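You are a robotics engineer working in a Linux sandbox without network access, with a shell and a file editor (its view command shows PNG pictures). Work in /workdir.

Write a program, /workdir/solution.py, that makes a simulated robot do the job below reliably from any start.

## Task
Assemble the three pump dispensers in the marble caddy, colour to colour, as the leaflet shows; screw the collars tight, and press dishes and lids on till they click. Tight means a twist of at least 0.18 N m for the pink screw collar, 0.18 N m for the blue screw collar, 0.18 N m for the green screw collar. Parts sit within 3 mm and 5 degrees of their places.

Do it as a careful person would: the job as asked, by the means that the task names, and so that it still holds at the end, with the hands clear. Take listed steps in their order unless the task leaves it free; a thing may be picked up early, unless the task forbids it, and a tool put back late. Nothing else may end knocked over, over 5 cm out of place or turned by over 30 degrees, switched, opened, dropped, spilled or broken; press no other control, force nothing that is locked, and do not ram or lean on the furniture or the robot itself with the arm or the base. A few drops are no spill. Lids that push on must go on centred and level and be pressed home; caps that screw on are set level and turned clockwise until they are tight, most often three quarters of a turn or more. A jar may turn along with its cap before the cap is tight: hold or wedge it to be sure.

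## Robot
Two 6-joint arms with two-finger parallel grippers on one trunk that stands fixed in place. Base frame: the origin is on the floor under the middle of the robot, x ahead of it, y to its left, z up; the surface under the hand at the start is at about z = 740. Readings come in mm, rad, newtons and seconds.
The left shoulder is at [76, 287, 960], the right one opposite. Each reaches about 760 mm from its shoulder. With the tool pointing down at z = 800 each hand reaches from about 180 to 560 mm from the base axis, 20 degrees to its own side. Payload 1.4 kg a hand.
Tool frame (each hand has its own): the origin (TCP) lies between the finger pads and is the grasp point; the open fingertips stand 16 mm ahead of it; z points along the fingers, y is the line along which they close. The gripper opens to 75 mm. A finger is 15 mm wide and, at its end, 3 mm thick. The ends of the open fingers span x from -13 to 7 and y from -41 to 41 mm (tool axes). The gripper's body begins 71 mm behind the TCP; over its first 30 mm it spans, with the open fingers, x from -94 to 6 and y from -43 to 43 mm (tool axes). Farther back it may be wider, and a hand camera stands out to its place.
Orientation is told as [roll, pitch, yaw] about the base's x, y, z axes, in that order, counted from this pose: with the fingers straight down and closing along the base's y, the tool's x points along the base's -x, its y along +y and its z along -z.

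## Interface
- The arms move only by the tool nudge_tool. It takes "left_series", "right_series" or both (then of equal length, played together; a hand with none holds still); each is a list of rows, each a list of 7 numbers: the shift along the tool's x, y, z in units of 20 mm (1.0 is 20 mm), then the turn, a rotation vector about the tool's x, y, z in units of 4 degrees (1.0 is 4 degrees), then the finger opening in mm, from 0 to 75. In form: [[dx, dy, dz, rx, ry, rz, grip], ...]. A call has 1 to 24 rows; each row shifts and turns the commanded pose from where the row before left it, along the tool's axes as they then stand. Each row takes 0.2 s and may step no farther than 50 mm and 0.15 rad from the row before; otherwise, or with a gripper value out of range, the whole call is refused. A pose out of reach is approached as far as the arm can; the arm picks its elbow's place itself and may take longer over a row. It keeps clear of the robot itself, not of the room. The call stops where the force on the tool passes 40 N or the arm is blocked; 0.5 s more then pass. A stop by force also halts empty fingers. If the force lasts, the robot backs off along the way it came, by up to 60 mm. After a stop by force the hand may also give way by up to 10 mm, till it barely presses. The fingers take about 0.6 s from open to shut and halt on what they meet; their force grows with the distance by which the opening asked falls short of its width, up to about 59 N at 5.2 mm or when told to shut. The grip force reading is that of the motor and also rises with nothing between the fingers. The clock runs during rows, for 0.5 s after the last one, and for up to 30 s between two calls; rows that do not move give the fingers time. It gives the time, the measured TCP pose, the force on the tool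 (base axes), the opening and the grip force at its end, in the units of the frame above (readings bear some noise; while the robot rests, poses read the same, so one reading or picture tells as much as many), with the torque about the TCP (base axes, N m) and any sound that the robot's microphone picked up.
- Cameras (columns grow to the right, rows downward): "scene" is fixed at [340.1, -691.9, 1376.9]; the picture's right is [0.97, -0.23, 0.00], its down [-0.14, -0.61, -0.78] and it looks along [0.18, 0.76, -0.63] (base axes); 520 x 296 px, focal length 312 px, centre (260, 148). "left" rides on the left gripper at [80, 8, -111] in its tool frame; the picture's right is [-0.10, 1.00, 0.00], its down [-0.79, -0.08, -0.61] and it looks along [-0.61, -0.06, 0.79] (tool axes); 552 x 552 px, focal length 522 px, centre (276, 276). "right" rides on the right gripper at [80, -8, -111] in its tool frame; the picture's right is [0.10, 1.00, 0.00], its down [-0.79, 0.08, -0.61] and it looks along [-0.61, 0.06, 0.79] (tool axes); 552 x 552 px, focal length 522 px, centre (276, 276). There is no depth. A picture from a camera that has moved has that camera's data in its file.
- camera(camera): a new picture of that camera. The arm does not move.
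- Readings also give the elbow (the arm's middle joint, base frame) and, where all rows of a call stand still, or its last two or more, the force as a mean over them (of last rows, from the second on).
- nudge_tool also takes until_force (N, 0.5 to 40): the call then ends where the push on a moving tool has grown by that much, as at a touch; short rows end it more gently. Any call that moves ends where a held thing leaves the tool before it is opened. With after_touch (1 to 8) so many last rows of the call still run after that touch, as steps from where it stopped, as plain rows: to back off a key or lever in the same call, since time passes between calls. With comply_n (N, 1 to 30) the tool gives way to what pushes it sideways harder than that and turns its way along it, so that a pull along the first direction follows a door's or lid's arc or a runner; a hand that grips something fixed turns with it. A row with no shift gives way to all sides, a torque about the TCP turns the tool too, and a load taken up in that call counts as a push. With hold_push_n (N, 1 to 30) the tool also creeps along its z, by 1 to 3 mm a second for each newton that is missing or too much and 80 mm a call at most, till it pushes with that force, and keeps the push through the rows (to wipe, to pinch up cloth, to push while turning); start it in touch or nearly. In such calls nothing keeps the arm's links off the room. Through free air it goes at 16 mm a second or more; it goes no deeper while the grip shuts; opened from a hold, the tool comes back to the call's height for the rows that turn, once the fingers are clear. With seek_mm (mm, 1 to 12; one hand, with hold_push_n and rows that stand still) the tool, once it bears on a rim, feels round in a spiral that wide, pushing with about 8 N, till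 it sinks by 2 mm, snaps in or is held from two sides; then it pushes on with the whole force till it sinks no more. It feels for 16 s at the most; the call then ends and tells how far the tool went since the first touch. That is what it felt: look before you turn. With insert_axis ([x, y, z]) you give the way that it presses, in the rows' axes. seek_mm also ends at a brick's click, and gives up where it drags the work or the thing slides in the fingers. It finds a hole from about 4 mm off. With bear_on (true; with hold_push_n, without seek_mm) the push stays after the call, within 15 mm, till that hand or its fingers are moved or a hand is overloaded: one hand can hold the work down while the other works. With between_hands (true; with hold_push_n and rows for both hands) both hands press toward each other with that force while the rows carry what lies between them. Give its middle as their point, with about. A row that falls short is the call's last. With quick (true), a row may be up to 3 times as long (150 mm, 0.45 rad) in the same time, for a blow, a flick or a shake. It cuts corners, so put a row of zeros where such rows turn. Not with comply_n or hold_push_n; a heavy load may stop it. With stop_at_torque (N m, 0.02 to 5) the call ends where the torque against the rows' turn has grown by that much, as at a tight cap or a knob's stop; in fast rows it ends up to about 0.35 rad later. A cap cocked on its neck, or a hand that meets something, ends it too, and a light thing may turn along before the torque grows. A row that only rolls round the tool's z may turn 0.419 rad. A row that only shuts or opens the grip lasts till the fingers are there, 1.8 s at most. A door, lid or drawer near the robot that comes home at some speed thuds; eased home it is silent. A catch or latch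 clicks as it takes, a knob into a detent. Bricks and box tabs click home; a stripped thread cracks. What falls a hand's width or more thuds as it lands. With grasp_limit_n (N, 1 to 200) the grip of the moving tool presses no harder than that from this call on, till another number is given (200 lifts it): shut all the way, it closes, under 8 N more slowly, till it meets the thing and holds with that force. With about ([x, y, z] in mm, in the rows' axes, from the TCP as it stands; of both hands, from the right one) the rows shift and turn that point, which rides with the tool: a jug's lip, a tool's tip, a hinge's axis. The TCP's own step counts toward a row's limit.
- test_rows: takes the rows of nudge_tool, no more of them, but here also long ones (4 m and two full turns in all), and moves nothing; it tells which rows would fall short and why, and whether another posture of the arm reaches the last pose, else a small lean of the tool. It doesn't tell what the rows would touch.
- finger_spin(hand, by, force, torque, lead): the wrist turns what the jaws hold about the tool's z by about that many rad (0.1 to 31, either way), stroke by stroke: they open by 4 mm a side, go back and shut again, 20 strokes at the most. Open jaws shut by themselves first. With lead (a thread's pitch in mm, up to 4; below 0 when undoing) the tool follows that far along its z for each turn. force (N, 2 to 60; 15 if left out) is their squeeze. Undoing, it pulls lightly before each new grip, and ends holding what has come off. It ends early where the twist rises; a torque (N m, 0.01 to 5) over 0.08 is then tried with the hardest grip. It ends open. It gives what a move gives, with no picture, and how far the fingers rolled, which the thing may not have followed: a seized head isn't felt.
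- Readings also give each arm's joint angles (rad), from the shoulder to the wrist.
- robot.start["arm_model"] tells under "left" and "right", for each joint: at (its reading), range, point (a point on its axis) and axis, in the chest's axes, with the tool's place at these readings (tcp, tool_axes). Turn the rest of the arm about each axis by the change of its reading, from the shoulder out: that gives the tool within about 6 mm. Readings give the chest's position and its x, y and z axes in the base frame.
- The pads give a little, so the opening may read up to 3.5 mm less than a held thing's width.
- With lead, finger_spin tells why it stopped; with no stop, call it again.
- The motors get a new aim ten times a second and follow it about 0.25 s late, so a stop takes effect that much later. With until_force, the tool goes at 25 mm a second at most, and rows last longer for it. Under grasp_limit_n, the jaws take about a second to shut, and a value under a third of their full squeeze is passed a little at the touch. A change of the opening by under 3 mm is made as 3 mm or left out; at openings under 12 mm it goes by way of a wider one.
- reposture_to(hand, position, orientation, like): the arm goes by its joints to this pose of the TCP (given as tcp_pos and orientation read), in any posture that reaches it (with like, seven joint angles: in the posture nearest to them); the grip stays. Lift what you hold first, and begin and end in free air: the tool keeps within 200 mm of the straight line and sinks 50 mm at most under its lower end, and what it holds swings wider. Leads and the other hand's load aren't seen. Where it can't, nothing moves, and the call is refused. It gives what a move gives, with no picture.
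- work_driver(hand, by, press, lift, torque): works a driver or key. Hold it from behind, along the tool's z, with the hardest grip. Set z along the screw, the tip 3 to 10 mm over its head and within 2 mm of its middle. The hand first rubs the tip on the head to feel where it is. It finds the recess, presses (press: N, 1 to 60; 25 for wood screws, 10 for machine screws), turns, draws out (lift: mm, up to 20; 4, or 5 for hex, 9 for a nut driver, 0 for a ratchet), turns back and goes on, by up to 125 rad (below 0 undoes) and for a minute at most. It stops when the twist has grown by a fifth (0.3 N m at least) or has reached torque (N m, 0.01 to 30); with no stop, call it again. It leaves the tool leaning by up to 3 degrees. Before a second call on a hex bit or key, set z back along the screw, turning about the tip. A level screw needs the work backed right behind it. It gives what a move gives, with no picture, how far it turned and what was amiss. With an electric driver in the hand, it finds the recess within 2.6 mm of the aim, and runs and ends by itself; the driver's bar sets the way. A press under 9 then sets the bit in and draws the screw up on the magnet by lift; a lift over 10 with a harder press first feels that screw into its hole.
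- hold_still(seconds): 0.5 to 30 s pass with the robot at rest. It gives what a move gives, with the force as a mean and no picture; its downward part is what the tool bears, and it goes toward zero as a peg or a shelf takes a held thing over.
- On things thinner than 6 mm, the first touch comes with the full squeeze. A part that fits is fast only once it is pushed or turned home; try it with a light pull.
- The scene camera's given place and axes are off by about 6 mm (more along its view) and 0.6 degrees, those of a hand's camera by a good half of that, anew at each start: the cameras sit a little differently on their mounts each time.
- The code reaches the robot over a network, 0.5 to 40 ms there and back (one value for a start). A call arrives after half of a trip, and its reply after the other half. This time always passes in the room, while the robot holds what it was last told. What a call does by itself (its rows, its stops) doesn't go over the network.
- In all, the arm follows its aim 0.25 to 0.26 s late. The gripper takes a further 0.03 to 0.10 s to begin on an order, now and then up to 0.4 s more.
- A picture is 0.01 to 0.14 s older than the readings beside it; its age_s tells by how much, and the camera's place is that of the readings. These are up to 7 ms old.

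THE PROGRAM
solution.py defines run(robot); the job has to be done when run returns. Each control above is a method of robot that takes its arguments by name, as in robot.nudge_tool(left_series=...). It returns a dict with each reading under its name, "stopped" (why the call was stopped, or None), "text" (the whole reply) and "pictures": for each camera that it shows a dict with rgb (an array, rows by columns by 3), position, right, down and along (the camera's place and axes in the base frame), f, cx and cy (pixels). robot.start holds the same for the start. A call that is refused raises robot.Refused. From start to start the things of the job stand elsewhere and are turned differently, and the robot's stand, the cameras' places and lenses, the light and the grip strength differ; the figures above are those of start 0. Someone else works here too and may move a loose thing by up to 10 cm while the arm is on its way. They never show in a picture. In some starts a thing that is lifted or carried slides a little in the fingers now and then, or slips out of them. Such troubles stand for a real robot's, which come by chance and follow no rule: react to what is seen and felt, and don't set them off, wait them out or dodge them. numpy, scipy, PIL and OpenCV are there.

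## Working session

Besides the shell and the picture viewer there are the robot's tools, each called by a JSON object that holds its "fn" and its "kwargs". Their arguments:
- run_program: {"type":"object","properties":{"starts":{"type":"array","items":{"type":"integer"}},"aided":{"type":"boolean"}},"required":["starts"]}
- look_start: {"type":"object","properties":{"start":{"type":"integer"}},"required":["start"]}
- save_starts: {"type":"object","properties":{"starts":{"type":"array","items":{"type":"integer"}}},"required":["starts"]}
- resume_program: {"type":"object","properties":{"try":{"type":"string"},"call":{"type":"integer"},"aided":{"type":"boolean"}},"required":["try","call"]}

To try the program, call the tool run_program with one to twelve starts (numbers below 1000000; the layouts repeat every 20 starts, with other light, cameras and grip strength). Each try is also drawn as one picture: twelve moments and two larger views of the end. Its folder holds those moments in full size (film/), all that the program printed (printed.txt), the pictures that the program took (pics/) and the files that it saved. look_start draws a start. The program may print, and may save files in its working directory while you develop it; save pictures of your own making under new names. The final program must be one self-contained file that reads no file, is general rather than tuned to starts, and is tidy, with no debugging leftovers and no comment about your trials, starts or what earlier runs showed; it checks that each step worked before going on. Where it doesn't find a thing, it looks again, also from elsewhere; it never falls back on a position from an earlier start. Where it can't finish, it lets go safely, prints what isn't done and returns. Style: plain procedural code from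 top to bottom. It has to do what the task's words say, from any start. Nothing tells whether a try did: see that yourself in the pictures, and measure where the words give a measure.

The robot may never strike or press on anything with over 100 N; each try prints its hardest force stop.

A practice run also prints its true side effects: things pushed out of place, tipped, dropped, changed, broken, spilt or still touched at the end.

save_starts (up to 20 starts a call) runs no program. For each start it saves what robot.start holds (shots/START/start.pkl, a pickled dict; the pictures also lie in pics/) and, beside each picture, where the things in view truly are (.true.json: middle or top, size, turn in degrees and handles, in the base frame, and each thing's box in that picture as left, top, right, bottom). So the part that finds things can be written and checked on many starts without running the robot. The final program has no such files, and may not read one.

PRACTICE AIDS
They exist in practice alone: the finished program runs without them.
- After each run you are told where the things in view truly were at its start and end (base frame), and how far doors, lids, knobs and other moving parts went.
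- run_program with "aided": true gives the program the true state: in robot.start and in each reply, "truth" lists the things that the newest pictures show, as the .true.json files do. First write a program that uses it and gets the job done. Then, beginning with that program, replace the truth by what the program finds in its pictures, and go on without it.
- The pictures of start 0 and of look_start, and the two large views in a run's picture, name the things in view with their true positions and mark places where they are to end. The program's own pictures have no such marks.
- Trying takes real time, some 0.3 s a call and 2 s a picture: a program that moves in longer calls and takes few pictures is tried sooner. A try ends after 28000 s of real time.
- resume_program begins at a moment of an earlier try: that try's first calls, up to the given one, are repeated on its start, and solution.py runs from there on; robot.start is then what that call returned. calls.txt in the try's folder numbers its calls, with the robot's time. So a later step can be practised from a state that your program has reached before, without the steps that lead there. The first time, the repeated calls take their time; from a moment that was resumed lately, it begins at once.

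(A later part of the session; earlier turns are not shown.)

```bash
cd /workdir && cat dev/p3.py
```

```text
# ---------------------------------------------------------------- things
# A part is loose, held, or seated on its base, and fast once it is clicked or screwed home.
# Once it is fitted for good, its shape becomes part of its bottle's and it has no pose of its own.

KINDS = ("bottle", "core", "collar", "dish", "lid")


def make_thing(kind, colour, tint):
    return Record(kind=kind, colour=colour, name=f"{colour} {kind}".strip(), shape=SHAPES[kind], tint=tint, pose=None,
                  side="left" if kind in KINDS[:2] else "right", seated=False, fast=False, fitted=False,
                  handled=False, failures=0, last_place=upright(440, 270 if kind in KINDS[:2] else -270, 0))


def make_things():
    things = {(kind, colour): make_thing(kind, colour, TINTS["steel" if kind == "dish" else colour])
              for kind in KINDS for colour in COLOURS}
    things["caddy"] = make_thing("caddy", "", np.repeat([TINTS[colour] for colour in COLOURS], 3))
    things["rail"] = make_thing("rail", "", None)
    return things


def others(things, *spared):
    return [other for other in things.values() if other.pose is not None and not any(other is thing for thing in spared)]


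def base_of(things, thing):
    return things["caddy"] if thing.kind == "bottle" else things["bottle", thing.colour]


def home_of(thing):
    """Where the part belongs, in its base's frame."""
    x, y = (WELLS[COLOURS.index(thing.colour)], WELL_Y) if thing.kind == "bottle" else (0, 0)
    return np.array([x, y, PARTS[thing.kind].home])


def seat_of(things, thing):
    return base_of(things, thing).pose @ frame(home_of(thing))


def offset_of(things, thing):
    """How far the part is beside its seat, how far above it, and how much it leans on it."""
    pose = inv(seat_of(things, thing)) @ thing.pose
    return np.linalg.norm(pose[:2, 3]), pose[2, 3], lean_of(pose)


def fitted_bottles(things):
    return [things["bottle", colour] for colour in COLOURS if things["bottle", colour].fitted]


def stand_of(things):
    """The caddy and the bottles that are fitted in it, as one thing."""
    stand = Record(**vars(things["caddy"]))
    for bottle in fitted_bottles(things):
        stand.shape = joined(stand.shape, bottle.shape, home_of(bottle))
    return stand


def place_stand(things, pose):
    things["caddy"].pose = pose
    for bottle in fitted_bottles(things):
        bottle.pose = seat_of(things, bottle)


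# ---------------------------------------------------------------- routes

def hand_points(opening):
    """Points on the fingers, the gripper's body and the camera, in the tool frame, each with a radius."""
    finger = np.array([(0, 1.5, 13, 3), (-15, 1.5, 2, 2), (3, 4, -10, 4), (-30, 2, -14, 2), (-3, 9, -37, 9),
                       (-55, 4, -45, 5), (-88, 4, -68, 4), (-4, 18, -64, 11)])
    fingers = [finger * (1, side, 1, 1) + (0, side * opening / 2, 0, 0) for side in (-1, 1)]
    body = [(x, y, -91, 20) for x in (-14, -44, -74) for y in (-40, 0, 40)]
    return np.vstack([*fingers, body, [(25, 0, -122, 10), (55, 0, -121, 12), (86, -8, -119, 17), (86, 8, -119, 17)]])


def safe_height(things, held):
    """The level that clears all that stands on the table."""
    return 15 + max([BOARD_Z + 92] + [middle_of(other.shape, other.pose)[2] + other.shape.height / 2
                                       for other in others(things, held)])


def cleared(arm, things, tool):
    """The tool pose, raised until the hand and what it holds pass over everything."""
    hand = hand_points(arm.opening)
    level = (carry(tool, hand[:, :3])[:, 2] - hand[:, 3]).min()
    if arm.held is not None:
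        level = min(level, lowest(arm.held.shape, tool @ arm.hold))
    return raised(tool, max(0, safe_height(things, arm.held) - level))


def way_up(arm, things):
    """Joint readings for rising clear of everything, straight up or else also toward the shoulder; or None."""
    here = tool_pose(arm)
    clear, inward = cleared(arm, things, here), rot(UP * bearing(arm, here[:3, 3])) @ (-1, 0, 0)
    if distance(clear, here) < 3:
        return [arm.q]
    free = raised(here, min(distance(clear, here), 30))
    return next(filter(None, (joint_path(arm, arm.q, [free, frame(pull * inward) @ clear], 15) for pull in (0, 20, 50, 100))), None)


def route(arm, things, goal):
    """Joint readings for the way up, over everything and straight down to the goal, or None."""
    top, up = posture(arm, cleared(arm, things, goal)), way_up(arm, things)
    if top is None or up is None or posture(arm, goal) is None:
        return None
    over = [solve_joints(arm, cleared(arm, things, true_chain(arm, q)[0]), q, true_chain)
            for q in np.linspace(up[-1], top, int(np.abs(top - up[-1]).max() / 0.08) + 2)]
    down = joint_path(arm, top, [goal], 20.0)
    return None if down is None or any(q is None for q in over) else up + over + [top] + down


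def travel(arm, things, goal):
    glide(arm, route(arm, things, goal))


def rise(arm, things):
    glide(arm, way_up(arm, things))


def park(arm, things):
    """Take the hand to its own side, out of the way."""
    rest = frame((300, arm.sign * 330, 985), hand_axes(15 * DEG, 0))
    if distance(rest, tool_pose(arm)) > 40:
        travel(arm, things, rest)


# ---------------------------------------------------------------- finding things

LEVELS = {"caddy": (TABLE_Z,), "core": (BOARD_Z + 2,)}
HEADINGS = {"caddy": np.arange(-130, -49, 4) * DEG, "bottle": np.arange(0, 90, 15) * DEG}
# Where to look, as mm ahead and outward of a point and degrees of swing.
SEARCH = ((0, 0, 0), (-20, 110, -10), (0, 60, 30), (0, -40, -30), (60, 30, -10), (-60, 30, 10),
          (0, -130, 0), (-90, -80, -15), (90, -80, 15))
CLOSER = ((0, 0, -45), (0, 0, 0), (0, 0, 45))


def screens_of(obstacles):
    return [(other.shape, other.pose, 0.3) for other in obstacles]


def sight(view, obstacles, thing, shift, lean):
    """Update the thing's pose if the view shows it where it is expected, give or take shift and lean."""
    spread = (shift, shift, shift, lean, lean, lean if thing.shape.round else max(lean, 0.01 * (1 + shift)))
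    fit = locate(view, thing.shape, thing.pose, spread, screens_of(obstacles))
    if fit.quality < 0.55 or fit.support < 11:
        return False
    thing.pose = fit.pose
    return True


def has_tint(view, things, thing):
    return tint_share(view, thing.shape, thing.pose, thing.tint, screens_of(others(things, thing))) >= 0.5


def sight_base(view, things, thing, lean=0.02):
    """Update the poses of the caddy and its bottles, and last that of the part's own base, if the view shows them."""
    stand, base = stand_of(things), base_of(things, thing)
    stand.pose, obstacles = standing(stand.pose), others(things, things["caddy"], *fitted_bottles(things))
    seen = sight(view, obstacles, stand, 2, 0.008) or sight(view, obstacles, stand, 6, 0.015)
    if seen:
        place_stand(things, stand.pose)
    return base.kind == "bottle" and sight(view, others(things, base), base, 0.7 if seen else 2, lean) or seen


def sight_seated(view, things, thing, height):
    """Update the part's pose if the view shows it on its base, about that high over its seat."""
    guess = Record(**{**vars(thing), "pose": raised(seat_of(things, thing), max(height, 0))})
    if not any(sight(view, others(things, thing), guess, *doubt) for doubt in ((1.5, 0.02), (4, 0.08), (6, 0.25))):
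        return False
    thing.pose, part = guess.pose, PARTS[thing.kind]
    aside, height, lean = offset_of(things, thing)
    thing.seated = thing.fast or aside < 4 and height < part.rests - part.home + 3 and lean < 7 * DEG
    return True


def borne_out(view, obstacles, thing, shape, guesses, spread):
    """The good fits of a loose thing's shape near these guesses, but for those on others of its kind; the best first."""
    screens = screens_of(obstacles)
    taken = [middle_of(other.shape, other.pose) for other in obstacles if other.kind == thing.kind]
    fits = [locate(view, shape, guess, spread, screens, tries=int(spread[0]) // 2) for guess in guesses
            if all(np.linalg.norm(middle_of(shape, guess) - place) > 20 for place in taken)]
    return sorted((fit for fit in fits if fit.quality > 0.65 and fit.support > 18
                   and tint_share(view, shape, fit.pose, thing.tint, screens) > 0.6), key=merit_of, reverse=True)


def spot(view, obstacles, thing, middle, reach, doubt=2.0):
    """The pose of a loose thing that stands upright within reach of middle, or None."""
    shape, rests = thing.shape, [upright(0, 0, 0, yaw) for yaw in HEADINGS.get(thing.kind, (0.0,))]
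    if thing.kind == "core":        # its rail hides its lower end
        shape = Record(**{**vars(shape), "edges": shape.edges[shape.edges[:, 2] > SHAPES["rail"].height]})
    guesses = [guess for level in LEVELS.get(thing.kind, (BOARD_Z, TABLE_Z))
               for guess in scan(view, shape, thing.tint, (*middle[:2], level), reach, rests, 6)]
    spread = (3 + doubt, 3 + doubt, doubt, 0.004 * doubt, 0.004 * doubt, 0.001 if shape.round else 0.1)
    return next(iter(borne_out(view, obstacles, thing, shape, guesses, spread)), None)


def views_around(arm, things, middle, stops=SEARCH, away=340):
    """Views of the table about a point, from one side after another."""
    for ahead, outward, swing in stops + RANDOM.normal(size=(len(stops), 3)) * 4:
        point = np.array([middle[0] + ahead, middle[1] + arm.sign * outward, BOARD_Z + 20])
        goals = (cleared(arm, things, viewpoint(arm, point, away, tilt * DEG, swing * DEG)) for tilt in (12, 22, 32, 42))
        path = next(filter(None, (route(arm, things, goal) for goal in goals)), None)
        if path:
            glide(arm, path)
            yield look(arm), point


def calibrate(arm, things):
    """Look at the caddy from many sides until the last sightings agree on the arm's errors."""
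    note_reply(arm, arm.robot.hold_still(seconds=1.0))
    picture = arm.robot.camera(camera=arm.side)["pictures"][arm.side]
    arm.given_mount = arm.mount = inv(read_pose(arm.reply, arm.side)) @ picture_pose(picture)
    caddy, mounts, sightings = things["caddy"], [], []
    known = caddy.pose
    stances = [(300, 15, 10, 0), (235, 30, -25, 6), (220, 35, -50, -6), (230, 18, -35, -8), (220, 35, 10, 0),
               (230, 28, 45, 8), (240, 15, 25, -5), (215, 40, 30, -6)]
    for k in range(40):
        away, *angles = stances[k % len(stances) if sightings else 0] * np.array([1, DEG, DEG * arm.sign, DEG])
        middle = np.array([480.0, 0, TABLE_Z]) if caddy.pose is None else caddy.pose[:3, 3]
        if not sightings:
            middle = middle + (*SEARCH[k % len(SEARCH)][:2], 0)
        goals = (viewpoint(arm, middle + 20 * UP, away, angles[0] + more * DEG, *angles[1:]) for more in (0, 10, 20))
        path = next(filter(None, (route(arm, things, raised(goal, max(0, 840 - goal[2, 3]))) for goal in goals)), None)
        if path is None:
            continue
        glide(arm, path)
        view = look(arm)
        fit_mount(arm, view, mounts)
        doubt = 8.0 if len(sightings) < 3 else 3.0
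        fit = None if caddy.pose is None else locate(view, caddy.shape, caddy.pose, doubt * np.repeat([1.2, 0.004], 3), tries=5)
        if fit is None or fit.quality < 0.75:
            fit = spot(view, [], caddy, middle, 160, doubt)
        if fit is None:
            continue
        fit_white(arm, view, fit.pose)
        sightings.append(Record(q=arm.q, seen=inv(view.pose) @ fit.pose, doubt=fit.doubt))
        caddy.pose, misfits = fit_errors(arm, sightings)
        while misfits.max() > 2.5:
            del sightings[0]
            caddy.pose, misfits = fit_errors(arm, sightings)
        if len(sightings) >= 8 and mounts:
            if known is not None and distance(known, caddy.pose) < 30:      # let both arms agree on its place
                arm.errors[12:15] += known[:3, 3] - caddy.pose[:3, 3]
                caddy.pose = frame(known[:3, 3], caddy.pose[:3, :3])
            return
    raise Trouble(f"the {arm.side} camera could not be calibrated on the caddy")


def survey(arm, things, middle, wanted):
    """Look for loose parts about a point."""
    for thing in wanted:
        thing.pose = None
    for view, point in views_around(arm, things, middle):
        for thing in wanted:
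            fit = spot(view, others(things), thing, point, 200) if thing.pose is None else None
            thing.pose = fit.pose if fit else thing.pose
        if all(thing.pose is not None for thing in wanted):
            break
    cores = np.array([thing.pose[:2, 3] for thing in others(things) if thing.kind == "core"])
    if things["rail"].pose is None and len(cores) == 3:
        along = np.linalg.svd(cores - cores.mean(0))[2][0]
        things["rail"].pose = upright(*cores.mean(0), BOARD_Z, np.arctan2(along[1], along[0]))


def find_caddy(arm, things):
    """Find the caddy afresh, with what stands in it; the view that shows it."""
    stand = stand_of(things)
    for view, point in views_around(arm, things, stand.pose[:3, 3]):
        held = [] if arm.held is None else [Record(**{**vars(arm.held), "pose": tool_pose(arm) @ arm.hold})]
        fit = spot(view, held, stand, point, 160, 3.0)
        if fit:
            for thing in others(things):
                thing.pose = fit.pose @ inv(stand.pose) @ thing.pose if thing.seated else thing.pose
            place_stand(things, fit.pose)
            return view
    raise Trouble("the caddy can't be found")


def examine(arm, things, thing, poses):
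    """Which of these poses of a part, either way up, holds best in closer views from several sides; or None."""
    shape, screens = thing.shape, screens_of(others(things, thing))
    poses = poses + [pose @ frame(UP * shape.height, rot((0, np.pi, 0))) for pose in poses]
    merits, seen = np.zeros(len(poses)), np.zeros(len(poses))
    for view, _ in views_around(arm, things, middle_of(shape, poses[0]), CLOSER, 260):
        for k, pose in enumerate(poses):
            fit = locate(view, shape, pose, (5, 5, 5, 0.1, 0.1, 0.1), screens, tries=2)
            merits[k] += merit_of(fit)
            if fit.quality > 0.65:
                poses[k], seen[k] = fit.pose, seen[k] + 1
    return poses[merits.argmax()] if seen[merits.argmax()] else None


def search(arm, things, thing, middle):
    """Look about a point for a part that may have fallen and may lie in any way."""
    shape, thing.pose = thing.shape, None
    yaws = {pitch: np.arange(0, 360, 15) if pitch % 180 else np.arange(0, 1 if shape.round else 90, 15)
            for pitch in PARTS[thing.kind].lies}
    rests = [resting(shape, pitch * DEG, yaw * DEG) for pitch in yaws for yaw in yaws[pitch]]
    for view, point in views_around(arm, things, middle):
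        guesses = scan(view, shape, thing.tint, (*point[:2], BOARD_Z), 200, rests, 30)
        fits = borne_out(view, others(things), thing, shape, guesses, (6, 6, 8, 0.12, 0.12, 0.12))
        if fits:
            thing.pose = examine(arm, things, thing, [fit.pose for fit in fits if distance(fit.pose, fits[0].pose) < 60][:3])
        if thing.pose is not None:
            return


def find_part(arm, things, thing):
    """Find a part that is not in the hand: on its base if it was last seen there, or else loose."""
    middle = thing.last_place[:2, 3] if thing.pose is None else thing.pose[:2, 3]
    if thing.pose is not None and offset_of(things, thing)[0] < 30:
        part, height = PARTS[thing.kind], offset_of(things, thing)[1]
        view = find_caddy(arm, things)
        if any(sight_seated(view, things, thing, level) for level in (height, part.rests - part.home, part.meets - part.home)):
            return
    thing.seated = thing.fast = False
    thing.pose, thing.last_place = None, upright(*middle, 0)
    if not thing.handled:
        survey(arm, things, middle, [thing])
    if thing.pose is None:
        search(arm, things, thing, middle)
```

```bash
cd /workdir && cat dev/p4.py dev/p5.py
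```

```text
# ---------------------------------------------------------------- planning
# A grasp's tilt is the angle of the fingers against the part's axis; its yaw is the hand's heading.

FITTING_TILTS = np.arange(15, 66, 5) * DEG
RELAY_TILTS = np.arange(-75, 236, 5) * DEG
TIPS = np.array([(6, 0, 15.7), (-5.3, 0, 15.6)])


def grasp_pose(thing, pose, tilt, yaw):
    """The tool pose that holds the part at pose, with the fingertips above its lowest point."""
    axes = hand_axes(tilt - pitch_of(pose, yaw), yaw)
    tool = frame(carry(pose, PARTS[thing.kind].grip * UP) - axes @ PINCH, axes)
    return raised(tool, max(0, lowest(thing.shape, pose) + 2 - carry(tool, TIPS)[:, 2].min()))


def placing_tool(arm, place, yaw):
    """The tool pose, heading about along yaw, that puts the held part at a place."""
    wanted, given = rot(UP * yaw)[:, 1] @ place[:3, :3], arm.hold[1, :3]
    turn = np.arctan2(wanted[1], wanted[0]) - np.arctan2(given[1], given[0])
    turn = turn if arm.held.shape.round else turn - wrapped(turn, np.pi / 2)
    return place @ upright(0, 0, 0, turn) @ inv(arm.hold)


def room_of(obstacles, points):
    """How far, at least, each point is from the obstacles and the leaflet."""
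    least = FAR_X - points[:, 0]
    for other in obstacles:
        local = carry(inv(other.pose), points)
        for planes in other.shape.solids:
            least = np.minimum(least, (local @ planes[:, :3].T + planes[:, 3]).max(1))
    return least


def stance_cost(arm, things, thing, pose, tools):
    """How cramped and stretched the arm is holding the part at pose, and how much of the part its camera misses."""
    base = base_of(things, thing) if distance(pose, seat_of(things, thing)) < 25 else None
    obstacles, hand = others(things, thing, base), hand_points(PARTS[thing.kind].width + 12)
    axis, bottom = carry(pose, np.linspace(0.3, 1, 5)[:, None] * thing.shape.height * UP), lowest(thing.shape, pose)
    screens, cost = [(other.shape, other.pose, 8.0) for other in obstacles], 0.0
    for tool in tools:
        points = carry(tool, hand[:, :3])
        room = (np.minimum(room_of(obstacles, points), points[:, 2] - min(bottom, BOARD_Z) + 3) - hand[:, 3]).min()
        if room < 3:
            return np.inf
        cost = max(cost, 20 / min(room, 15) + 4 * screened(Record(pose=tool @ arm.mount, screens=[]), axis, screens).mean())
    spare = 1.0
    for tool in [raised(tools[0], max(safe_height(things, thing) - bottom, 45) + 5)] + tools:
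        q = posture(arm, tool)
        if q is None or leeway(arm, q) < 0.07:
            return np.inf
        spare = min(spare, leeway(arm, q))
    return cost + 0.4 / spare + RANDOM.uniform(0, 0.7 * thing.failures)


def headings(arm, thing, pose):
    """The tool yaws at which the part at pose can be held."""
    middle = bearing(arm, pose[:3, 3])
    if np.sin(lean_of(pose)) > 0.35:
        return middle + wrapped(np.arctan2(pose[1, 2], pose[0, 2]) - middle + np.array([0, np.pi]))
    if thing.shape.round:
        return middle + np.arange(-90, 91, 15) * DEG
    return middle + wrapped(yaw_of(pose) - middle, np.pi / 2) + np.array([-90, 0, 90]) * DEG


def stances(arm, things, thing, pose, tilt, swing=0.0):
    """The cost and the yaw of each way to hold the part at pose with this tilt and to swing about that yaw."""
    options = []
    for yaw in headings(arm, thing, pose):
        slant = wrapped(tilt - pitch_of(pose, yaw))
        if -46 * DEG < slant < 70 * DEG:
            tools = [grasp_pose(thing, pose, tilt, yaw + turn) for turn in ((0, -swing, swing) if swing else (0,))]
            awkward = 2 * abs(slant - 15 * DEG) + abs(yaw - bearing(arm, pose[:3, 3]))
            options.append((stance_cost(arm, things, thing, pose, tools) + awkward, yaw))
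    return [option for option in options if option[0] < np.inf]


def turning_cost(thing, turn):
    """Bottles are to keep their fronts toward the robot."""
    return 0 if thing.shape.round else 3 * abs(turn)


def plan_grasp(arm, things, thing, start, end, swing, tilts):
    """The best tilt and yaws for taking the part from start to end, or with no start for working on it at end; or None."""
    best = None
    for tilt in tilts:
        if best is not None and tilt > best.tilt + 17 * DEG:
            break
        pickings = [(0, 0)] if start is None else stances(arm, things, thing, start, tilt)
        for place_cost, place_yaw in stances(arm, things, thing, end, tilt, swing) if pickings else ():
            for pick_cost, pick_yaw in pickings:
                cost = pick_cost + place_cost + turning_cost(thing, place_yaw - pick_yaw)
                if best is None or cost < best.cost:
                    best = Record(side=arm.side, cost=cost, tilt=tilt, swing=swing, pick_yaw=pick_yaw, place_yaw=place_yaw)
    return best


def best_plan(arms, things, thing, start, end, swing=0.0, tilts=FITTING_TILTS):
    """The best grasp of either arm, the one that last dealt with the part being preferred; or None."""
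    plans = filter(None, (plan_grasp(arm, things, thing, start, end, swing, tilts) for arm in arms.values()))
    return min(plans, key=lambda plan: plan.cost + 6 * (plan.side != thing.side), default=None)


def plan_relay(arms, things, thing):
    """A free place on the table and a plan for laying the part there: such that it can then be fitted, or else as it lies."""
    shape, lies = thing.shape, np.array(PARTS[thing.kind].lies) * DEG
    now = lies[np.abs(lies - lean_of(thing.pose)).argmin()]
    pitches = [now] if thing.kind == "core" else [0, np.pi / 2]
    spots = [(x, y, TABLE_Z) for x in (370, 335) for y in (0, 60, -60, 120)]
    spots = [spot for spot in spots if room_of(others(things, thing), np.array([spot]) + 15 * UP)[0] > shape.height / 2 + 35]
    for fitting, pitch in [(True, pitch) for pitch in pitches] + [(False, now)]:
        for spot in spots:
            for yaw in np.arange(-135, 136, 45) * DEG if np.sin(pitch) > 0.1 else (0,):
                place = frame(spot) @ resting(shape, pitch, yaw)
                plan = best_plan(arms, things, thing, thing.pose, place, tilts=RELAY_TILTS)
                if plan and (not fitting or best_plan(arms, things, thing, place, seat_of(things, thing))):
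                    return place, plan
    raise Trouble(f"there is no way to take the {thing.name} to its place")


def placing_yaw(arm, things, place):
    """The best yaw for putting the part, as it is held now, at a place; or None."""
    thing = arm.held
    cost, yaw = min((stance_cost(arm, things, thing, place, [placing_tool(arm, place, yaw)])
                     + abs(yaw - bearing(arm, place[:3, 3])) + turning_cost(thing, yaw - thing.origin_yaw), yaw)
                    for yaw in headings(arm, thing, place))
    return yaw if cost < np.inf else None


def vantage(arm, things, tool):
    """A pose at a safe height near the tool pose from which the camera sees the base past the held part."""
    base, tool, options = base_of(things, arm.held), cleared(arm, things, tool), []
    screens = screens_of(others(things, base, arm.held))
    for back in range(0, 201, 40):
        for side in range(-80, 81, 40):
            pose = frame(rot(UP * yaw_of(tool)) @ (-back, side, 0)) @ tool
            seen = outline(view_from(arm, pose), base.shape, base.pose, screens + [(arm.held.shape, pose @ arm.hold, 3)])
            options.append((min(seen[3].sum(), 140) - 0.2 * np.hypot(back, side), pose))
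    poses = [pose for _, pose in sorted(options, key=lambda option: -option[0])]
    return next((pose for pose in poses if route(arm, things, pose)), tool)


# ---------------------------------------------------------------- handling

GRIP_FORCE = 40
TWIST = 0.25                        # N m at which a collar counts as tight


def set_grip(arm, opening):
    arm.grip = float(opening)
    if send(arm, [[0, 0, 0, 0, 0, 0, arm.grip]] * 3, grasp_limit_n=GRIP_FORCE):
        arm.aim = arm.q


def grip(arm, thing):
    arm.heard = ""
    set_grip(arm, 0)
    if not -5 < arm.opening - PARTS[thing.kind].width < 3:
        set_grip(arm, PARTS[thing.kind].width + 16)
        raise Trouble(f"the fingers missed the {thing.name}")
    arm.held, arm.hold = thing, inv(tool_pose(arm)) @ thing.pose


def let_go(arm):
    set_grip(arm, PARTS[arm.held.kind].width + 13)
    arm.held = None


def holds(arm):
    return arm.held is not None and arm.opening > 3


def check_hold(arm, view, things):
    """See how the held part sits in the fingers now."""
    thing, tool, obstacles = arm.held, tool_pose(arm), others(things, arm.held)
    thing.pose = tool @ arm.hold
    if not holds(arm) or not (sight(view, obstacles, thing, 2, 0.03) or sight(view, obstacles, thing, 6, 0.15)):
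        raise Trouble(f"the {thing.name} is not in the fingers as it should be")
    arm.hold = inv(tool) @ thing.pose


def pick(arm, things, thing, plan):
    """Close in on a loose part, looking again at every step, then grip and lift it."""
    arm.grip = min(PARTS[thing.kind].width + 22, 75)
    travel(arm, things, raised(grasp_pose(thing, thing.pose, plan.tilt, plan.pick_yaw), 50))
    for height, lift in ((20, 0), (0, 0), (0, 12), (0, 12), (0, 12)):
        view, thing.pose = look(arm), standing(thing.pose)
        if not (sight(view, others(things, thing), thing, 6 if height else 2, 0.01) and has_tint(view, things, thing)):
            raise Trouble(f"the {thing.name} is not where it was")
        yaw = min(headings(arm, thing, thing.pose), key=lambda heading: abs(heading - plan.pick_yaw))
        goal = grasp_pose(thing, thing.pose, plan.tilt, yaw)
        if distance(goal, tool_pose(arm)) < 2.2:
            break
        move(arm, *[raised(goal, level) for level in (lift, height) if level >= height], step=5)
    if offset_of(things, thing)[0] > 30:
        thing.origin, thing.origin_yaw = standing(thing.pose), yaw
    grip(arm, thing)
    check_hold(arm, look(arm), things)
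    move(arm, raised(tool_pose(arm), 45), step=6)
    check_hold(arm, look(arm), things)


def descend(arm, goal, push):
    """Lower the tool to the goal and press there for a moment."""
    path = checked(arm, joint_path(arm, arm.q, [goal], 3.5))
    ramp = list(np.linspace(0, push, int(push // 2.5) + 2)[1:]) if push else []
    pushes = [0] * (len(path) - 1) + ramp + ramp[::-1] + [0, 0]
    follow(arm, path + path[-1:] * (len(pushes) - len(path)), pushes)


def put_down(arm, things, place, yaw):
    """Set the held part down at a free place and draw the hand away."""
    goal = placing_tool(arm, place, yaw)
    travel(arm, things, raised(goal, 60))
    for _ in range(6):
        move(arm, raised(goal, 60), raised(goal, 42), step=5)
        descend(arm, goal, 3)
        if distance(goal, tool_pose(arm)) < 10:
            break
    arm.held.pose = standing(tool_pose(arm) @ arm.hold)
    let_go(arm)
    rise(arm, things)


def put_back(arm, things):
    put_down(arm, things, arm.held.origin, arm.held.origin_yaw)


def measure(arm, things, lean=0.02):
    """Look at the held part and its base; how far the part is from its seat."""
    view, thing = look(arm), arm.held
    check_hold(arm, view, things)
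    if not sight_base(view, things, thing, lean) and not thing.seated:
        raise Trouble(f"the caddy can't be seen under the {thing.name}")
    return offset_of(things, thing)


def bring(arm, things):
    """Carry the held part over its base, which is first looked at from a safe height; the yaw for setting it on."""
    thing, base, part = arm.held, base_of(things, arm.held), PARTS[arm.held.kind]
    for _ in range(3):
        yaw = placing_yaw(arm, things, seat_of(things, thing))
        if yaw is None:
            put_back(arm, things)
            raise Trouble(f"the {thing.name} needs another grasp")
        travel(arm, things, vantage(arm, things, placing_tool(arm, seat_of(things, thing), yaw)))
        view, expected = look(arm), base.pose
        check_hold(arm, view, things)
        if sight_base(view, things, thing) and has_tint(view, things, base):
            travel(arm, things, raised(placing_tool(arm, seat_of(things, thing), yaw), part.meets - part.home + 26))
            return yaw
        base.pose = expected
        find_caddy(arm, things)
    raise Trouble(f"the {base.name} can't be made out")


def lower(arm, things, yaw, height, push=0.0, shift=(0, 0)):
    """Lower the held part to a height over its seat, shifted sideways."""
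    descend(arm, frame((*shift, height)) @ placing_tool(arm, seat_of(things, arm.held), yaw), push)


def work_in(arm, things, yaw):
    """Lower the lined-up part to rest, sliding it toward the middle where it catches on an edge; whether it got there."""
    thing, part = arm.held, PARTS[arm.held.kind]
    over, rest = part.meets - part.home, part.rests - part.home
    if over - rest > 25:
        lower(arm, things, yaw, over - 12)
        if measure(arm, things)[1] > over - 4:
            return False
    level, push, shift = rest, 3, -0.8 * np.array([np.cos(yaw), np.sin(yaw)])      # a touch drives the hand forward
    thing.seated = True
    for _ in range(4):
        lower(arm, things, yaw, level, push, shift)
        aside, height, _ = measure(arm, things)
        if height < rest + 1.8:
            return True
        if aside > 1.0:
            level, push, shift = max(height - 2, rest), 3, (seat_of(things, thing) - thing.pose)[:2, 3] * min(1.5, 3 / aside)
        else:
            level, push, shift = rest, 6, (0, 0)
    thing.seated = thing.kind == "collar" and height < rest + 4     # once on the thread, it would lift the bottle
    return thing.seated


def set_on(arm, things, yaw):
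    """Bring the held part to rest on its base.  The joints stick, so it is lined up by repeating the same descent."""
    thing, part = arm.held, PARTS[arm.held.kind]
    slack = part.slack
    for _ in range(12):
        tool = raised(placing_tool(arm, seat_of(things, thing), yaw), part.meets - part.home)
        move(arm, raised(tool, 26), raised(tool, 7), step=4)
        if measure(arm, things, 0.005)[0] > slack:
            slack += 0.2
        elif work_in(arm, things, yaw):
            return
    raise Trouble(f"the {thing.name} does not go on")


def click_home(arm, things, yaw):
    """Press the held dish or lid ever harder until it clicks."""
    for extra in (0, 4, 8):
        if "snap" not in arm.heard:
            lower(arm, things, yaw, 0, PARTS[arm.held.kind].push + extra)
    arm.held.fast = "snap" in arm.heard


def inspect(arm, things, thing):
    """Look at a part that stands free on its base; its height over its seat."""
    view, height = look(arm), offset_of(things, thing)[1]
    if not (sight_base(view, things, thing) and sight_seated(view, things, thing, height)):
        raise Trouble(f"the {thing.name} can't be seen on the {base_of(things, thing).name}")
    return offset_of(things, thing)[1]


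def leave(arm, things, thing):
    """Let go of a seated part, see how it sits, and draw the hand up."""
    if arm.held is not None:
        let_go(arm)
    move(arm, raised(tool_pose(arm), 22), step=6)
    height = inspect(arm, things, thing)
    if thing.kind in ("bottle", "core"):
        thing.fast = thing.seated and height < 2
    rise(arm, things)


def gripping_pose(things, thing, tilt, yaw):
    """The tool pose for gripping a seated part, which may stand higher than home."""
    return grasp_pose(thing, raised(seat_of(things, thing), offset_of(things, thing)[1]), tilt, yaw)


def reach_for(arm, things, thing, tilt, yaw):
    """Bring the open fingers down round a seated part."""
    arm.grip = PARTS[thing.kind].width + 13
    travel(arm, things, raised(gripping_pose(things, thing, tilt, yaw), 45))
    for height in (18, 0):
        inspect(arm, things, thing)
        move(arm, raised(gripping_pose(things, thing, tilt, yaw), height), step=5)


def stroke(arm, things, collar, tilt, yaws, push, twist):
    """Grip the collar at the first yaw and turn it through the others; whether it resisted with the twist."""
    move(arm, gripping_pose(things, collar, tilt, yaws[0]))
    inspect(arm, things, collar)
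    if distance(gripping_pose(things, collar, tilt, yaws[0]), tool_pose(arm)) > 3:
        move(arm, gripping_pose(things, collar, tilt, yaws[0]), step=4)
    grip(arm, collar)
    path = checked(arm, joint_path(arm, arm.q, [gripping_pose(things, collar, tilt, yaw) for yaw in yaws[1:]]))
    stop = follow(arm, path + path[-1:], [push] * (len(path) - 1) + [0, 0], stop_at_torque=twist)
    if stop:
        follow(arm, [arm.q] * 2)
    let_go(arm)
    return "torque" in str(stop)


def screw(arm, things, collar, plan):
    """Turn the collar clockwise till it resists the twist again and again down on the bottle; undo it if it jams higher up."""
    yaws = plan.place_yaw + np.linspace(plan.swing, -plan.swing, round(2 * plan.swing / (3.4 * DEG)) + 1)
    turned = resisted = 0
    while not collar.fast and resisted < 4 and turned * 2 * plan.swing < 1400 * DEG:
        if stroke(arm, things, collar, plan.tilt, yaws, PARTS["collar"].push, TWIST):
            resisted += 1
        else:
            turned, resisted = turned + 1, 0
        collar.fast = resisted >= 2 and offset_of(things, collar)[1] < 0.6 * resisted
    jammed = resisted == 4 and not collar.fast
    for _ in range(turned + 3 if jammed else 0):
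        stroke(arm, things, collar, plan.tilt, yaws[::-1], 0, 2 * TWIST)
    move(arm, gripping_pose(things, collar, plan.tilt, plan.place_yaw))
    leave(arm, things, collar)
```

```bash
cd /workdir && cat dev/p6.py dev/harness.py dev/build.sh dev/res.sh dev/t_plan.py dev/off.py
```

```text
# ---------------------------------------------------------------- the job

def arm_for(arms, things, thing, plan):
    """The arm that carries out the plan, with the other one out of its way."""
    thing.side = plan.side
    park(arms["left" if plan.side == "right" else "right"], things)
    return arms[plan.side]


def fetch(arms, things, thing):
    """Pick the part up with a grasp that also serves at its seat.  Where there is none, it is moved on the table first."""
    plan = best_plan(arms, things, thing, thing.pose, seat_of(things, thing))
    if plan is None and thing.kind != "core":
        place, plan = plan_relay(arms, things, thing)
        arm = arm_for(arms, things, thing, plan)
        pick(arm, things, thing, plan)
        put_down(arm, things, place, plan.place_yaw)
        plan = best_plan(arms, things, thing, thing.pose, seat_of(things, thing))
    if plan is None:
        raise Trouble(f"there is no way to hold the {thing.name}")
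    pick(arm_for(arms, things, thing, plan), things, thing, plan)


def seat(arms, things, thing):
    """Take the part from where it is and set it on its base; a dish or a lid is pressed on."""
    if arms[thing.side].held is None:
        fetch(arms, things, thing)
    arm = arms[thing.side]
    yaw = bring(arm, things)
    set_on(arm, things, yaw)
    if thing.kind in ("dish", "lid"):
        click_home(arm, things, yaw)
    leave(arm, things, thing)


def fasten(arms, things, thing):
    """Screw down or press home a part that rests on its base."""
    swings = (30 * DEG, 15 * DEG) if thing.kind == "collar" else (0.0,)
    plan = next(filter(None, (best_plan(arms, things, thing, None, seat_of(things, thing), swing) for swing in swings)), None)
    if plan is None:
        raise Trouble(f"the {thing.name} is out of reach")
    arm = arm_for(arms, things, thing, plan)
    reach_for(arm, things, thing, plan.tilt, plan.place_yaw)
    if thing.kind == "collar":
        screw(arm, things, thing, plan)
        return
    grip(arm, thing)
    measure(arm, things)
    if thing.kind in ("dish", "lid"):
        click_home(arm, things, plan.place_yaw)
    else:
        lower(arm, things, plan.place_yaw, 0, PARTS[thing.kind].push)
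    leave(arm, things, thing)


def recover(arm, things, thing):
    """After a failed attempt: draw back, and find the part again unless it is still in the hand."""
    if arm.held is not None:
        thing.pose = tool_pose(arm) @ arm.hold
        if thing.seated or not holds(arm):
            let_go(arm)
    rise(arm, things)
    if arm.held is None:
        find_part(arm, things, thing)


def withdraw(arm, things):
    """Set down what the hand still holds, and park it."""
    try:
        if arm.held is not None and (arm.held.seated or not holds(arm)):
            let_go(arm)
        if arm.held is not None:
            put_back(arm, things)
        park(arm, things)
    except Trouble as trouble:
        print(trouble)


def fit(arms, things, thing):
    """Fit one part, starting over where a step fails."""
    while thing.failures < 6:
        try:
            if thing.failures or thing.pose is None:
                recover(arms[thing.side], things, thing)
            if thing.pose is None:
                raise Trouble(f"the {thing.name} can't be found")
            if not thing.seated:
                seat(arms, things, thing)
            if thing.seated and not thing.fast:
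                fasten(arms, things, thing)
            if not thing.fast:
                raise Trouble(f"the {thing.name} is not home")
        except Trouble as trouble:
            print(trouble)
            thing.failures += 1
            continue
        thing.fitted = True
        if thing.kind != "bottle":
            bottle = base_of(things, thing)
            bottle.shape, thing.pose = joined(bottle.shape, thing.shape, home_of(thing)), None
        return
    withdraw(arms[thing.side], things)


def prepare(arms, things):
    """Calibrate each arm and find the parts on its side."""
    for arm in arms.values():
        park(arm, things)
    for arm in arms.values():
        calibrate(arm, things)
        parts = [thing for thing in things.values() if thing.kind in KINDS and thing.side == arm.side]
        survey(arm, things, (440, arm.sign * 270), parts)
        park(arm, things)


def run(robot):
    arms, things = {side: make_arm(robot, side) for side in ("right", "left")}, make_things()
    try:
        prepare(arms, things)
        for before, kind in zip((None,) + KINDS, KINDS):
            for colour in COLOURS[::-1] if kind in KINDS[:2] else COLOURS:      # the far well first
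                if before is None or things[before, colour].fitted:
                    fit(arms, things, things[kind, colour])
    except Trouble as trouble:
        print(trouble)
    for arm in arms.values():
        withdraw(arm, things)
    missing = [thing.name for thing in things.values() if thing.kind in KINDS and not thing.fitted]
    print("Not fitted: " + ", ".join(missing) if missing else "All three dispensers are assembled.")


# ---------------------------------------------------------------- dev harness
import pickle, time, sys, traceback, builtins
np.set_printoptions(precision=2, suppress=True, linewidth=170)
LOG, TRUTH = [], {}
DEV = Record(view=None, rgb=None, marks=[], n=0, arms=None, things=None, depth=0, file=open('trace.txt', 'w'), quiet=False)
def fmt(d):
    return "[" + " ".join(f"{v:.1f}" for v in d[:3]) + " | " + " ".join(f"{v / DEG:.1f}" for v in d[3:]) + "]"
def trace(*a):
    builtins.print(*a, file=DEV.file, flush=True)
def print(*a):
    builtins.print(*a); trace('>>>', *a)
class Spy:
    def __init__(s, robot):
        s.robot, s.start, s.Refused, s.n = robot, robot.start, robot.Refused, 0
    def __getattr__(s, name):
        def call(**kw):
            rep = getattr(s.robot, name)(**kw)
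            s.n += 1; rep['n'] = s.n
            for t in rep.get('truth') or []:
                TRUTH[t['name']] = t
            if rep.get('stopped') or rep.get('heard'):
                trace(f"  !{s.n}", rep.get('stopped'), rep.get('heard'))
            lean_rep = dict(rep)
            if rep.get('pictures'):
                lean_rep['pictures'] = {k: {**p, 'rgb': None} for k, p in rep['pictures'].items()}
                DEV.rgb_new = list(rep['pictures'].values())[0]['rgb']
                cv2.imwrite(f"raw{s.n:04d}.png", DEV.rgb_new[:, :, ::-1], [cv2.IMWRITE_PNG_COMPRESSION, 1])
            LOG.append((name, kw, lean_rep))
            return rep
        return call
_locate, _look, _sight, _measure, _inspect, _fit, _spot, _best_plan, _grip, _calibrate, _run, _follow = locate, look, sight, measure, inspect, fit, spot, best_plan, grip, calibrate, run, follow
def flush():
    if DEV.view is not None and DEV.marks:
        im = cv2.resize(DEV.rgb, None, fx=2, fy=2, interpolation=cv2.INTER_CUBIC)
        for at, col in DEV.marks:
            for p in at:
                cv2.circle(im, tuple(np.round(((p + 0.5) * 2 - 0.5) * 8).astype(int)), 7, col, -1, cv2.LINE_AA, 3)
        cv2.imwrite(f"ov{DEV.n:04d}.jpg", im[:830][::-1, ::-1, ::-1], [cv2.IMWRITE_JPEG_QUALITY, 80])
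    DEV.marks = []
def look(arm):
    flush()
    v = _look(arm)
    DEV.view, DEV.rgb, DEV.n = v, DEV.rgb_new, arm.robot.n
    trace(f" #{DEV.n} t={arm.reply['clock']:.0f} tool {tool_pose(arm)[:3, 3]} open {arm.opening}")
    return v
def locate(view, shape, prior, spread, screens=(), tries=3):
    f = DEV.last = _locate(view, shape, prior, spread, screens, tries)
    DEV.marks.append((outline(view, shape, f.pose, screens)[1], (255, 255, 0) if f.quality > 0.6 else (255, 0, 0)))
    return f
def sight(view, obstacles, thing, shift, lean):
    prior = thing.pose; ok = _sight(view, obstacles, thing, shift, lean); f = DEV.last
    share = tint_share(view, thing.shape, f.pose, thing.tint, screens_of(obstacles))
    trace("    ", thing.name, 'ok' if ok else 'FAIL', f"q {f.quality:.2f} n {f.support:.0f} tint {share:.2f}", fmt(gap(f.pose, prior)))
    return ok
def spot(view, obstacles, thing, middle, reach, doubt=2.0):
    t = time.process_time(); f = _spot(view, obstacles, thing, middle, reach, doubt)
    trace("     spot", thing.name, f and (round(float(f.quality), 2), round(f.support), f.pose[:3, 3].round().tolist(), round(yaw_of(f.pose) / DEG)), f"{time.process_time() - t:.1f}s")
    return f
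def truth(thing):
    for name, t in TRUTH.items():
        if thing.kind in name and (thing.kind == 'dish' or thing.colour in name) and 'board' not in name:
            return t['centre'], t['yaw'], t['tilt']
def off(things, thing):
    seat = seat_of(things, thing)
    return fmt(np.r_[thing.pose[:3, 3] - seat[:3, 3], np.cross(seat[:3, 2], thing.pose[:3, 2])[:2], 0 if thing.shape.round else (yaw_of(thing.pose) - yaw_of(seat) + np.pi / 4) % (np.pi / 2) - np.pi / 4])
def measure(arm, things, lean=0.02):
    r = _measure(arm, things, lean); trace('  OFF', off(things, arm.held), 'truth', truth(arm.held), truth(base_of(things, arm.held))); return r
def inspect(arm, things, thing):
    r = _inspect(arm, things, thing); trace('  INSPECT', off(things, thing), 'truth', truth(thing), truth(base_of(things, thing))); return r
def best_plan(arms, things, thing, start, end, swing=0.0):
    t = time.process_time(); p = _best_plan(arms, things, thing, start, end, swing)
    trace('PLAN', thing.name, p and {k: v if k == 'side' else round(float(v) / (1 if k == 'cost' else DEG), 1) for k, v in vars(p).items()}, f"{time.process_time() - t:.1f}s"); return p
def grip(arm, thing):
    before = inv(tool_pose(arm)) @ thing.pose
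    try: _grip(arm, thing)
    finally: trace('  grip', arm.opening, arm.reply[arm.side + '_grip_force'], 'part in tool', carry(before, PARTS[thing.kind].grip * UP) - PINCH)
def follow(arm, path, push=0.0, **options):
    r = _follow(arm, path, push, **options)
    if np.max(push) > 0:
        trace(f'  push {np.max(push)} rows {len(path)} F', arm.reply[arm.side + '_wrist_force'], 'T', arm.reply[arm.side + '_ft_torque'], f"yaw {yaw_of(tool_pose(arm)) / DEG:.0f}")
    return r
def calibrate(arm, things):
    _calibrate(arm, things); trace('CALIBRATED', arm.side, fmt(gap(arm.mount, arm.given_mount)), arm.errors[:6] / DEG, arm.errors[12:15], arm.white, things['caddy'].pose[:3, 3], yaw_of(things['caddy'].pose) / DEG, truth(things['caddy']))
def fit(arms, things, thing):
    if thing.fitted: return
    checkpoint(thing.kind + '_' + thing.colour, arms, things)
    return _fit(arms, things, thing)
def checkpoint(name, arms, things):
    n = arms['left'].robot.n
    pickle.dump(({s: {k: v for k, v in vars(a).items() if k != 'robot'} for s, a in arms.items()}, things, n), open(name + '.ck', 'wb')); trace('CHECKPOINT', name, n)
RESUME = None
def run(robot):
    global prepare
    robot = Spy(robot)
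    if RESUME:
        A, T, robot.n = pickle.load(open('/workdir/runs/' + RESUME + '.ck', 'rb'))
        robot.start = {**robot.start, **pickle.load(open('/workdir/runs/' + RESUME.split('/')[0] + '/start.pkl', 'rb'))}
        def prepare(arms, things):
            things.update(T)
            for s in arms: vars(arms[s]).update(A[s])
    pickle.dump(dict(robot.start), open('start.pkl', 'wb'))
    pickle.dump({s: {k: robot.start['pictures'][s][k] for k in ('f', 'cx', 'cy')} for s in ('left', 'right')}, open('lens.pkl', 'wb'))
    try:
        _run(robot)
    except Exception:
        print(traceback.format_exc()[-900:])
    finally:
        flush(); pickle.dump(LOG, open('log.pkl', 'wb'))
        print('cpu', round(time.process_time()), 'calls', robot.n)
#!/bin/bash
cd /workdir/dev; cat p[0-9].py "$@" > ../solution.py
#!/bin/bash
# usage: res.sh RUN NAME  -> builds a dev solution that resumes at that checkpoint; prints the call number
cd /workdir; dev/build.sh harness.py; R=$1; echo "RESUME = '$R/$2'" >> solution.py; echo $R; grep "CHECKPOINT $2" runs/$R/trace.txt
from off import *
import json, time
P=prog(); D=P.DEG
def world(k, shift=(0,0,0)):
    S=pickle.load(open(f'/workdir/shots/{k}/start.pkl','rb'))
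    arms={s:P.make_arm(P.Record(start=S),s) for s in ('right','left')}; things=P.make_things()
    T=json.load(open(f'/workdir/shots/{k}/pics/000_scene.true.json'))['things']; dishes=[]
    for t in T:
        pose=P.upright(*t['centre'][:2],t['foot_top_z'][0],t['yaw']*D); w=t['name'].split()
        if 'caddy' in w: things['caddy'].pose=P.upright(483+shift[0],40+shift[1],740,(-90+shift[2])*D)
        elif 'dish' in w: dishes.append(pose)
        elif w[-1] in P.KINDS: things[w[-1],w[0]].pose=pose
    for c,p in zip(P.COLOURS,dishes): things['dish',c].pose=p
    u=-things['bottle','blue'].pose[:3,0]
    for kind,first,order in (('bottle','blue',('pink','green')),('core','pink',('green','blue'))):
        for i,c in enumerate(order): things[kind,c].pose=P.frame(u*75*(i+1))@things[kind,first].pose
    cores=np.array([things['core',c].pose[:2,3] for c in P.COLOURS]); al=np.linalg.svd(cores-cores.mean(0))[2][0]
    things['rail'].pose=P.upright(*cores.mean(0),748,np.arctan2(al[1],al[0]))
    return arms,things
def go(arm,things,goal,tag):
    r=P.route(arm,things,goal)
    if r is None: print('   NO ROUTE',tag); return
    lw=min(P.leeway(arm,q) for q in r[1:])
    if lw<0: print('   leeway',tag,round(lw,2))
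    arm.q=r[-1]
def job(k,shift,verbose):
    arms,things=world(k,shift); out=[]
    rest=lambda a:P.frame((300,a.sign*330,985),P.hand_axes(15*D,0))
    for a in arms.values(): go(a,things,rest(a),'rest')
    for kind in P.KINDS:
        for c in P.COLOURS[::-1] if kind in P.KINDS[:2] else P.COLOURS:
            t=things[kind,c]
            if t.pose is None: continue
            seat=P.seat_of(things,t); p=P.best_plan(arms,things,t,t.pose,seat); tag=''
            if p is None and kind!='core':
                try:
                    place,q=P.plan_relay(arms,things,t); t.pose=place; tag=f'RELAY{place[:2,3].astype(int).tolist()}'; p=P.best_plan(arms,things,t,t.pose,seat)
                except P.Trouble: pass
            if p is None: out.append(f'{t.name} NONE')
            else:
                if verbose or tag or p.tilt>45*D: out.append(f'{c[0]}{kind[:3]}{tag} {p.side[0]}{p.tilt/D:.0f},{p.pick_yaw/D:.0f},{p.place_yaw/D:.0f}({p.cost:.0f})')
                a=arms[p.side]; g=P.grasp_pose(t,t.pose,p.tilt,p.pick_yaw); go(a,things,P.raised(g,50),t.name+' pick')
                a.q=P.posture(a,P.raised(g,45)); a.held,a.hold,t.origin_yaw=t,P.inv(g)@t.pose,p.pick_yaw
                y=P.placing_yaw(a,things,seat)
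                if y is None: print('  no yaw',t.name)
                else:
                    go(a,things,P.raised(P.placing_tool(a,seat,y),P.PARTS[kind].meets-P.PARTS[kind].home+26),t.name+' place')
                a.held=None
            t.pose=seat; t.fitted=True
            if kind=='collar':
                p=P.best_plan(arms,things,t,None,seat,30*D) or P.best_plan(arms,things,t,None,seat,15*D)
                if p is None: out.append('screw NONE')
                elif verbose or p.swing<20*D: out.append(f'screw {p.side[0]}{p.tilt/D:.0f},{p.place_yaw/D:.0f}~{p.swing/D:.0f}({p.cost:.0f})')
            if kind!='bottle':
                b=P.base_of(things,t); b.shape,t.pose=P.joined(b.shape,t.shape,P.home_of(t)),None
    return out
if __name__=='__main__':
    if sys.argv[1]=='nom':
        for k in map(int,sys.argv[2:]):
            t=time.time(); print(k,' '.join(job(k,(0,0,0),True)),f'{time.time()-t:.0f}s',flush=True)
    else:
        for ang in map(int,sys.argv[2:]):
            sh=(100*np.cos(ang*D),100*np.sin(ang*D),0); t=time.time(); print(ang,' '.join(job(ang//15%20,sh,False)),f'{time.time()-t:.0f}s',flush=True)
"""offline helpers: load program modules and logged runs"""
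import pickle, glob, numpy as np, cv2, types, sys
def prog():
    m = types.ModuleType('prog'); sys.modules['prog'] = m
    exec(compile(''.join(open(f).read() for f in sorted(glob.glob('/workdir/dev/p[0-9].py'))), 'prog', 'exec'), m.__dict__)
    return m
def raw(run, n): return cv2.imread(f'/workdir/runs/{run}/raw{n:04d}.png')[:, :, ::-1].copy()
def load(run, name): return pickle.load(open(f'/workdir/runs/{run}/{name}', 'rb'))
def fmt(d): return "[" + " ".join(f"{v:.1f}" for v in d[:3]) + " | " + " ".join(f"{np.degrees(v):.1f}" for v in d[3:]) + "]"
np.set_printoptions(precision=2, suppress=True, linewidth=170)
```

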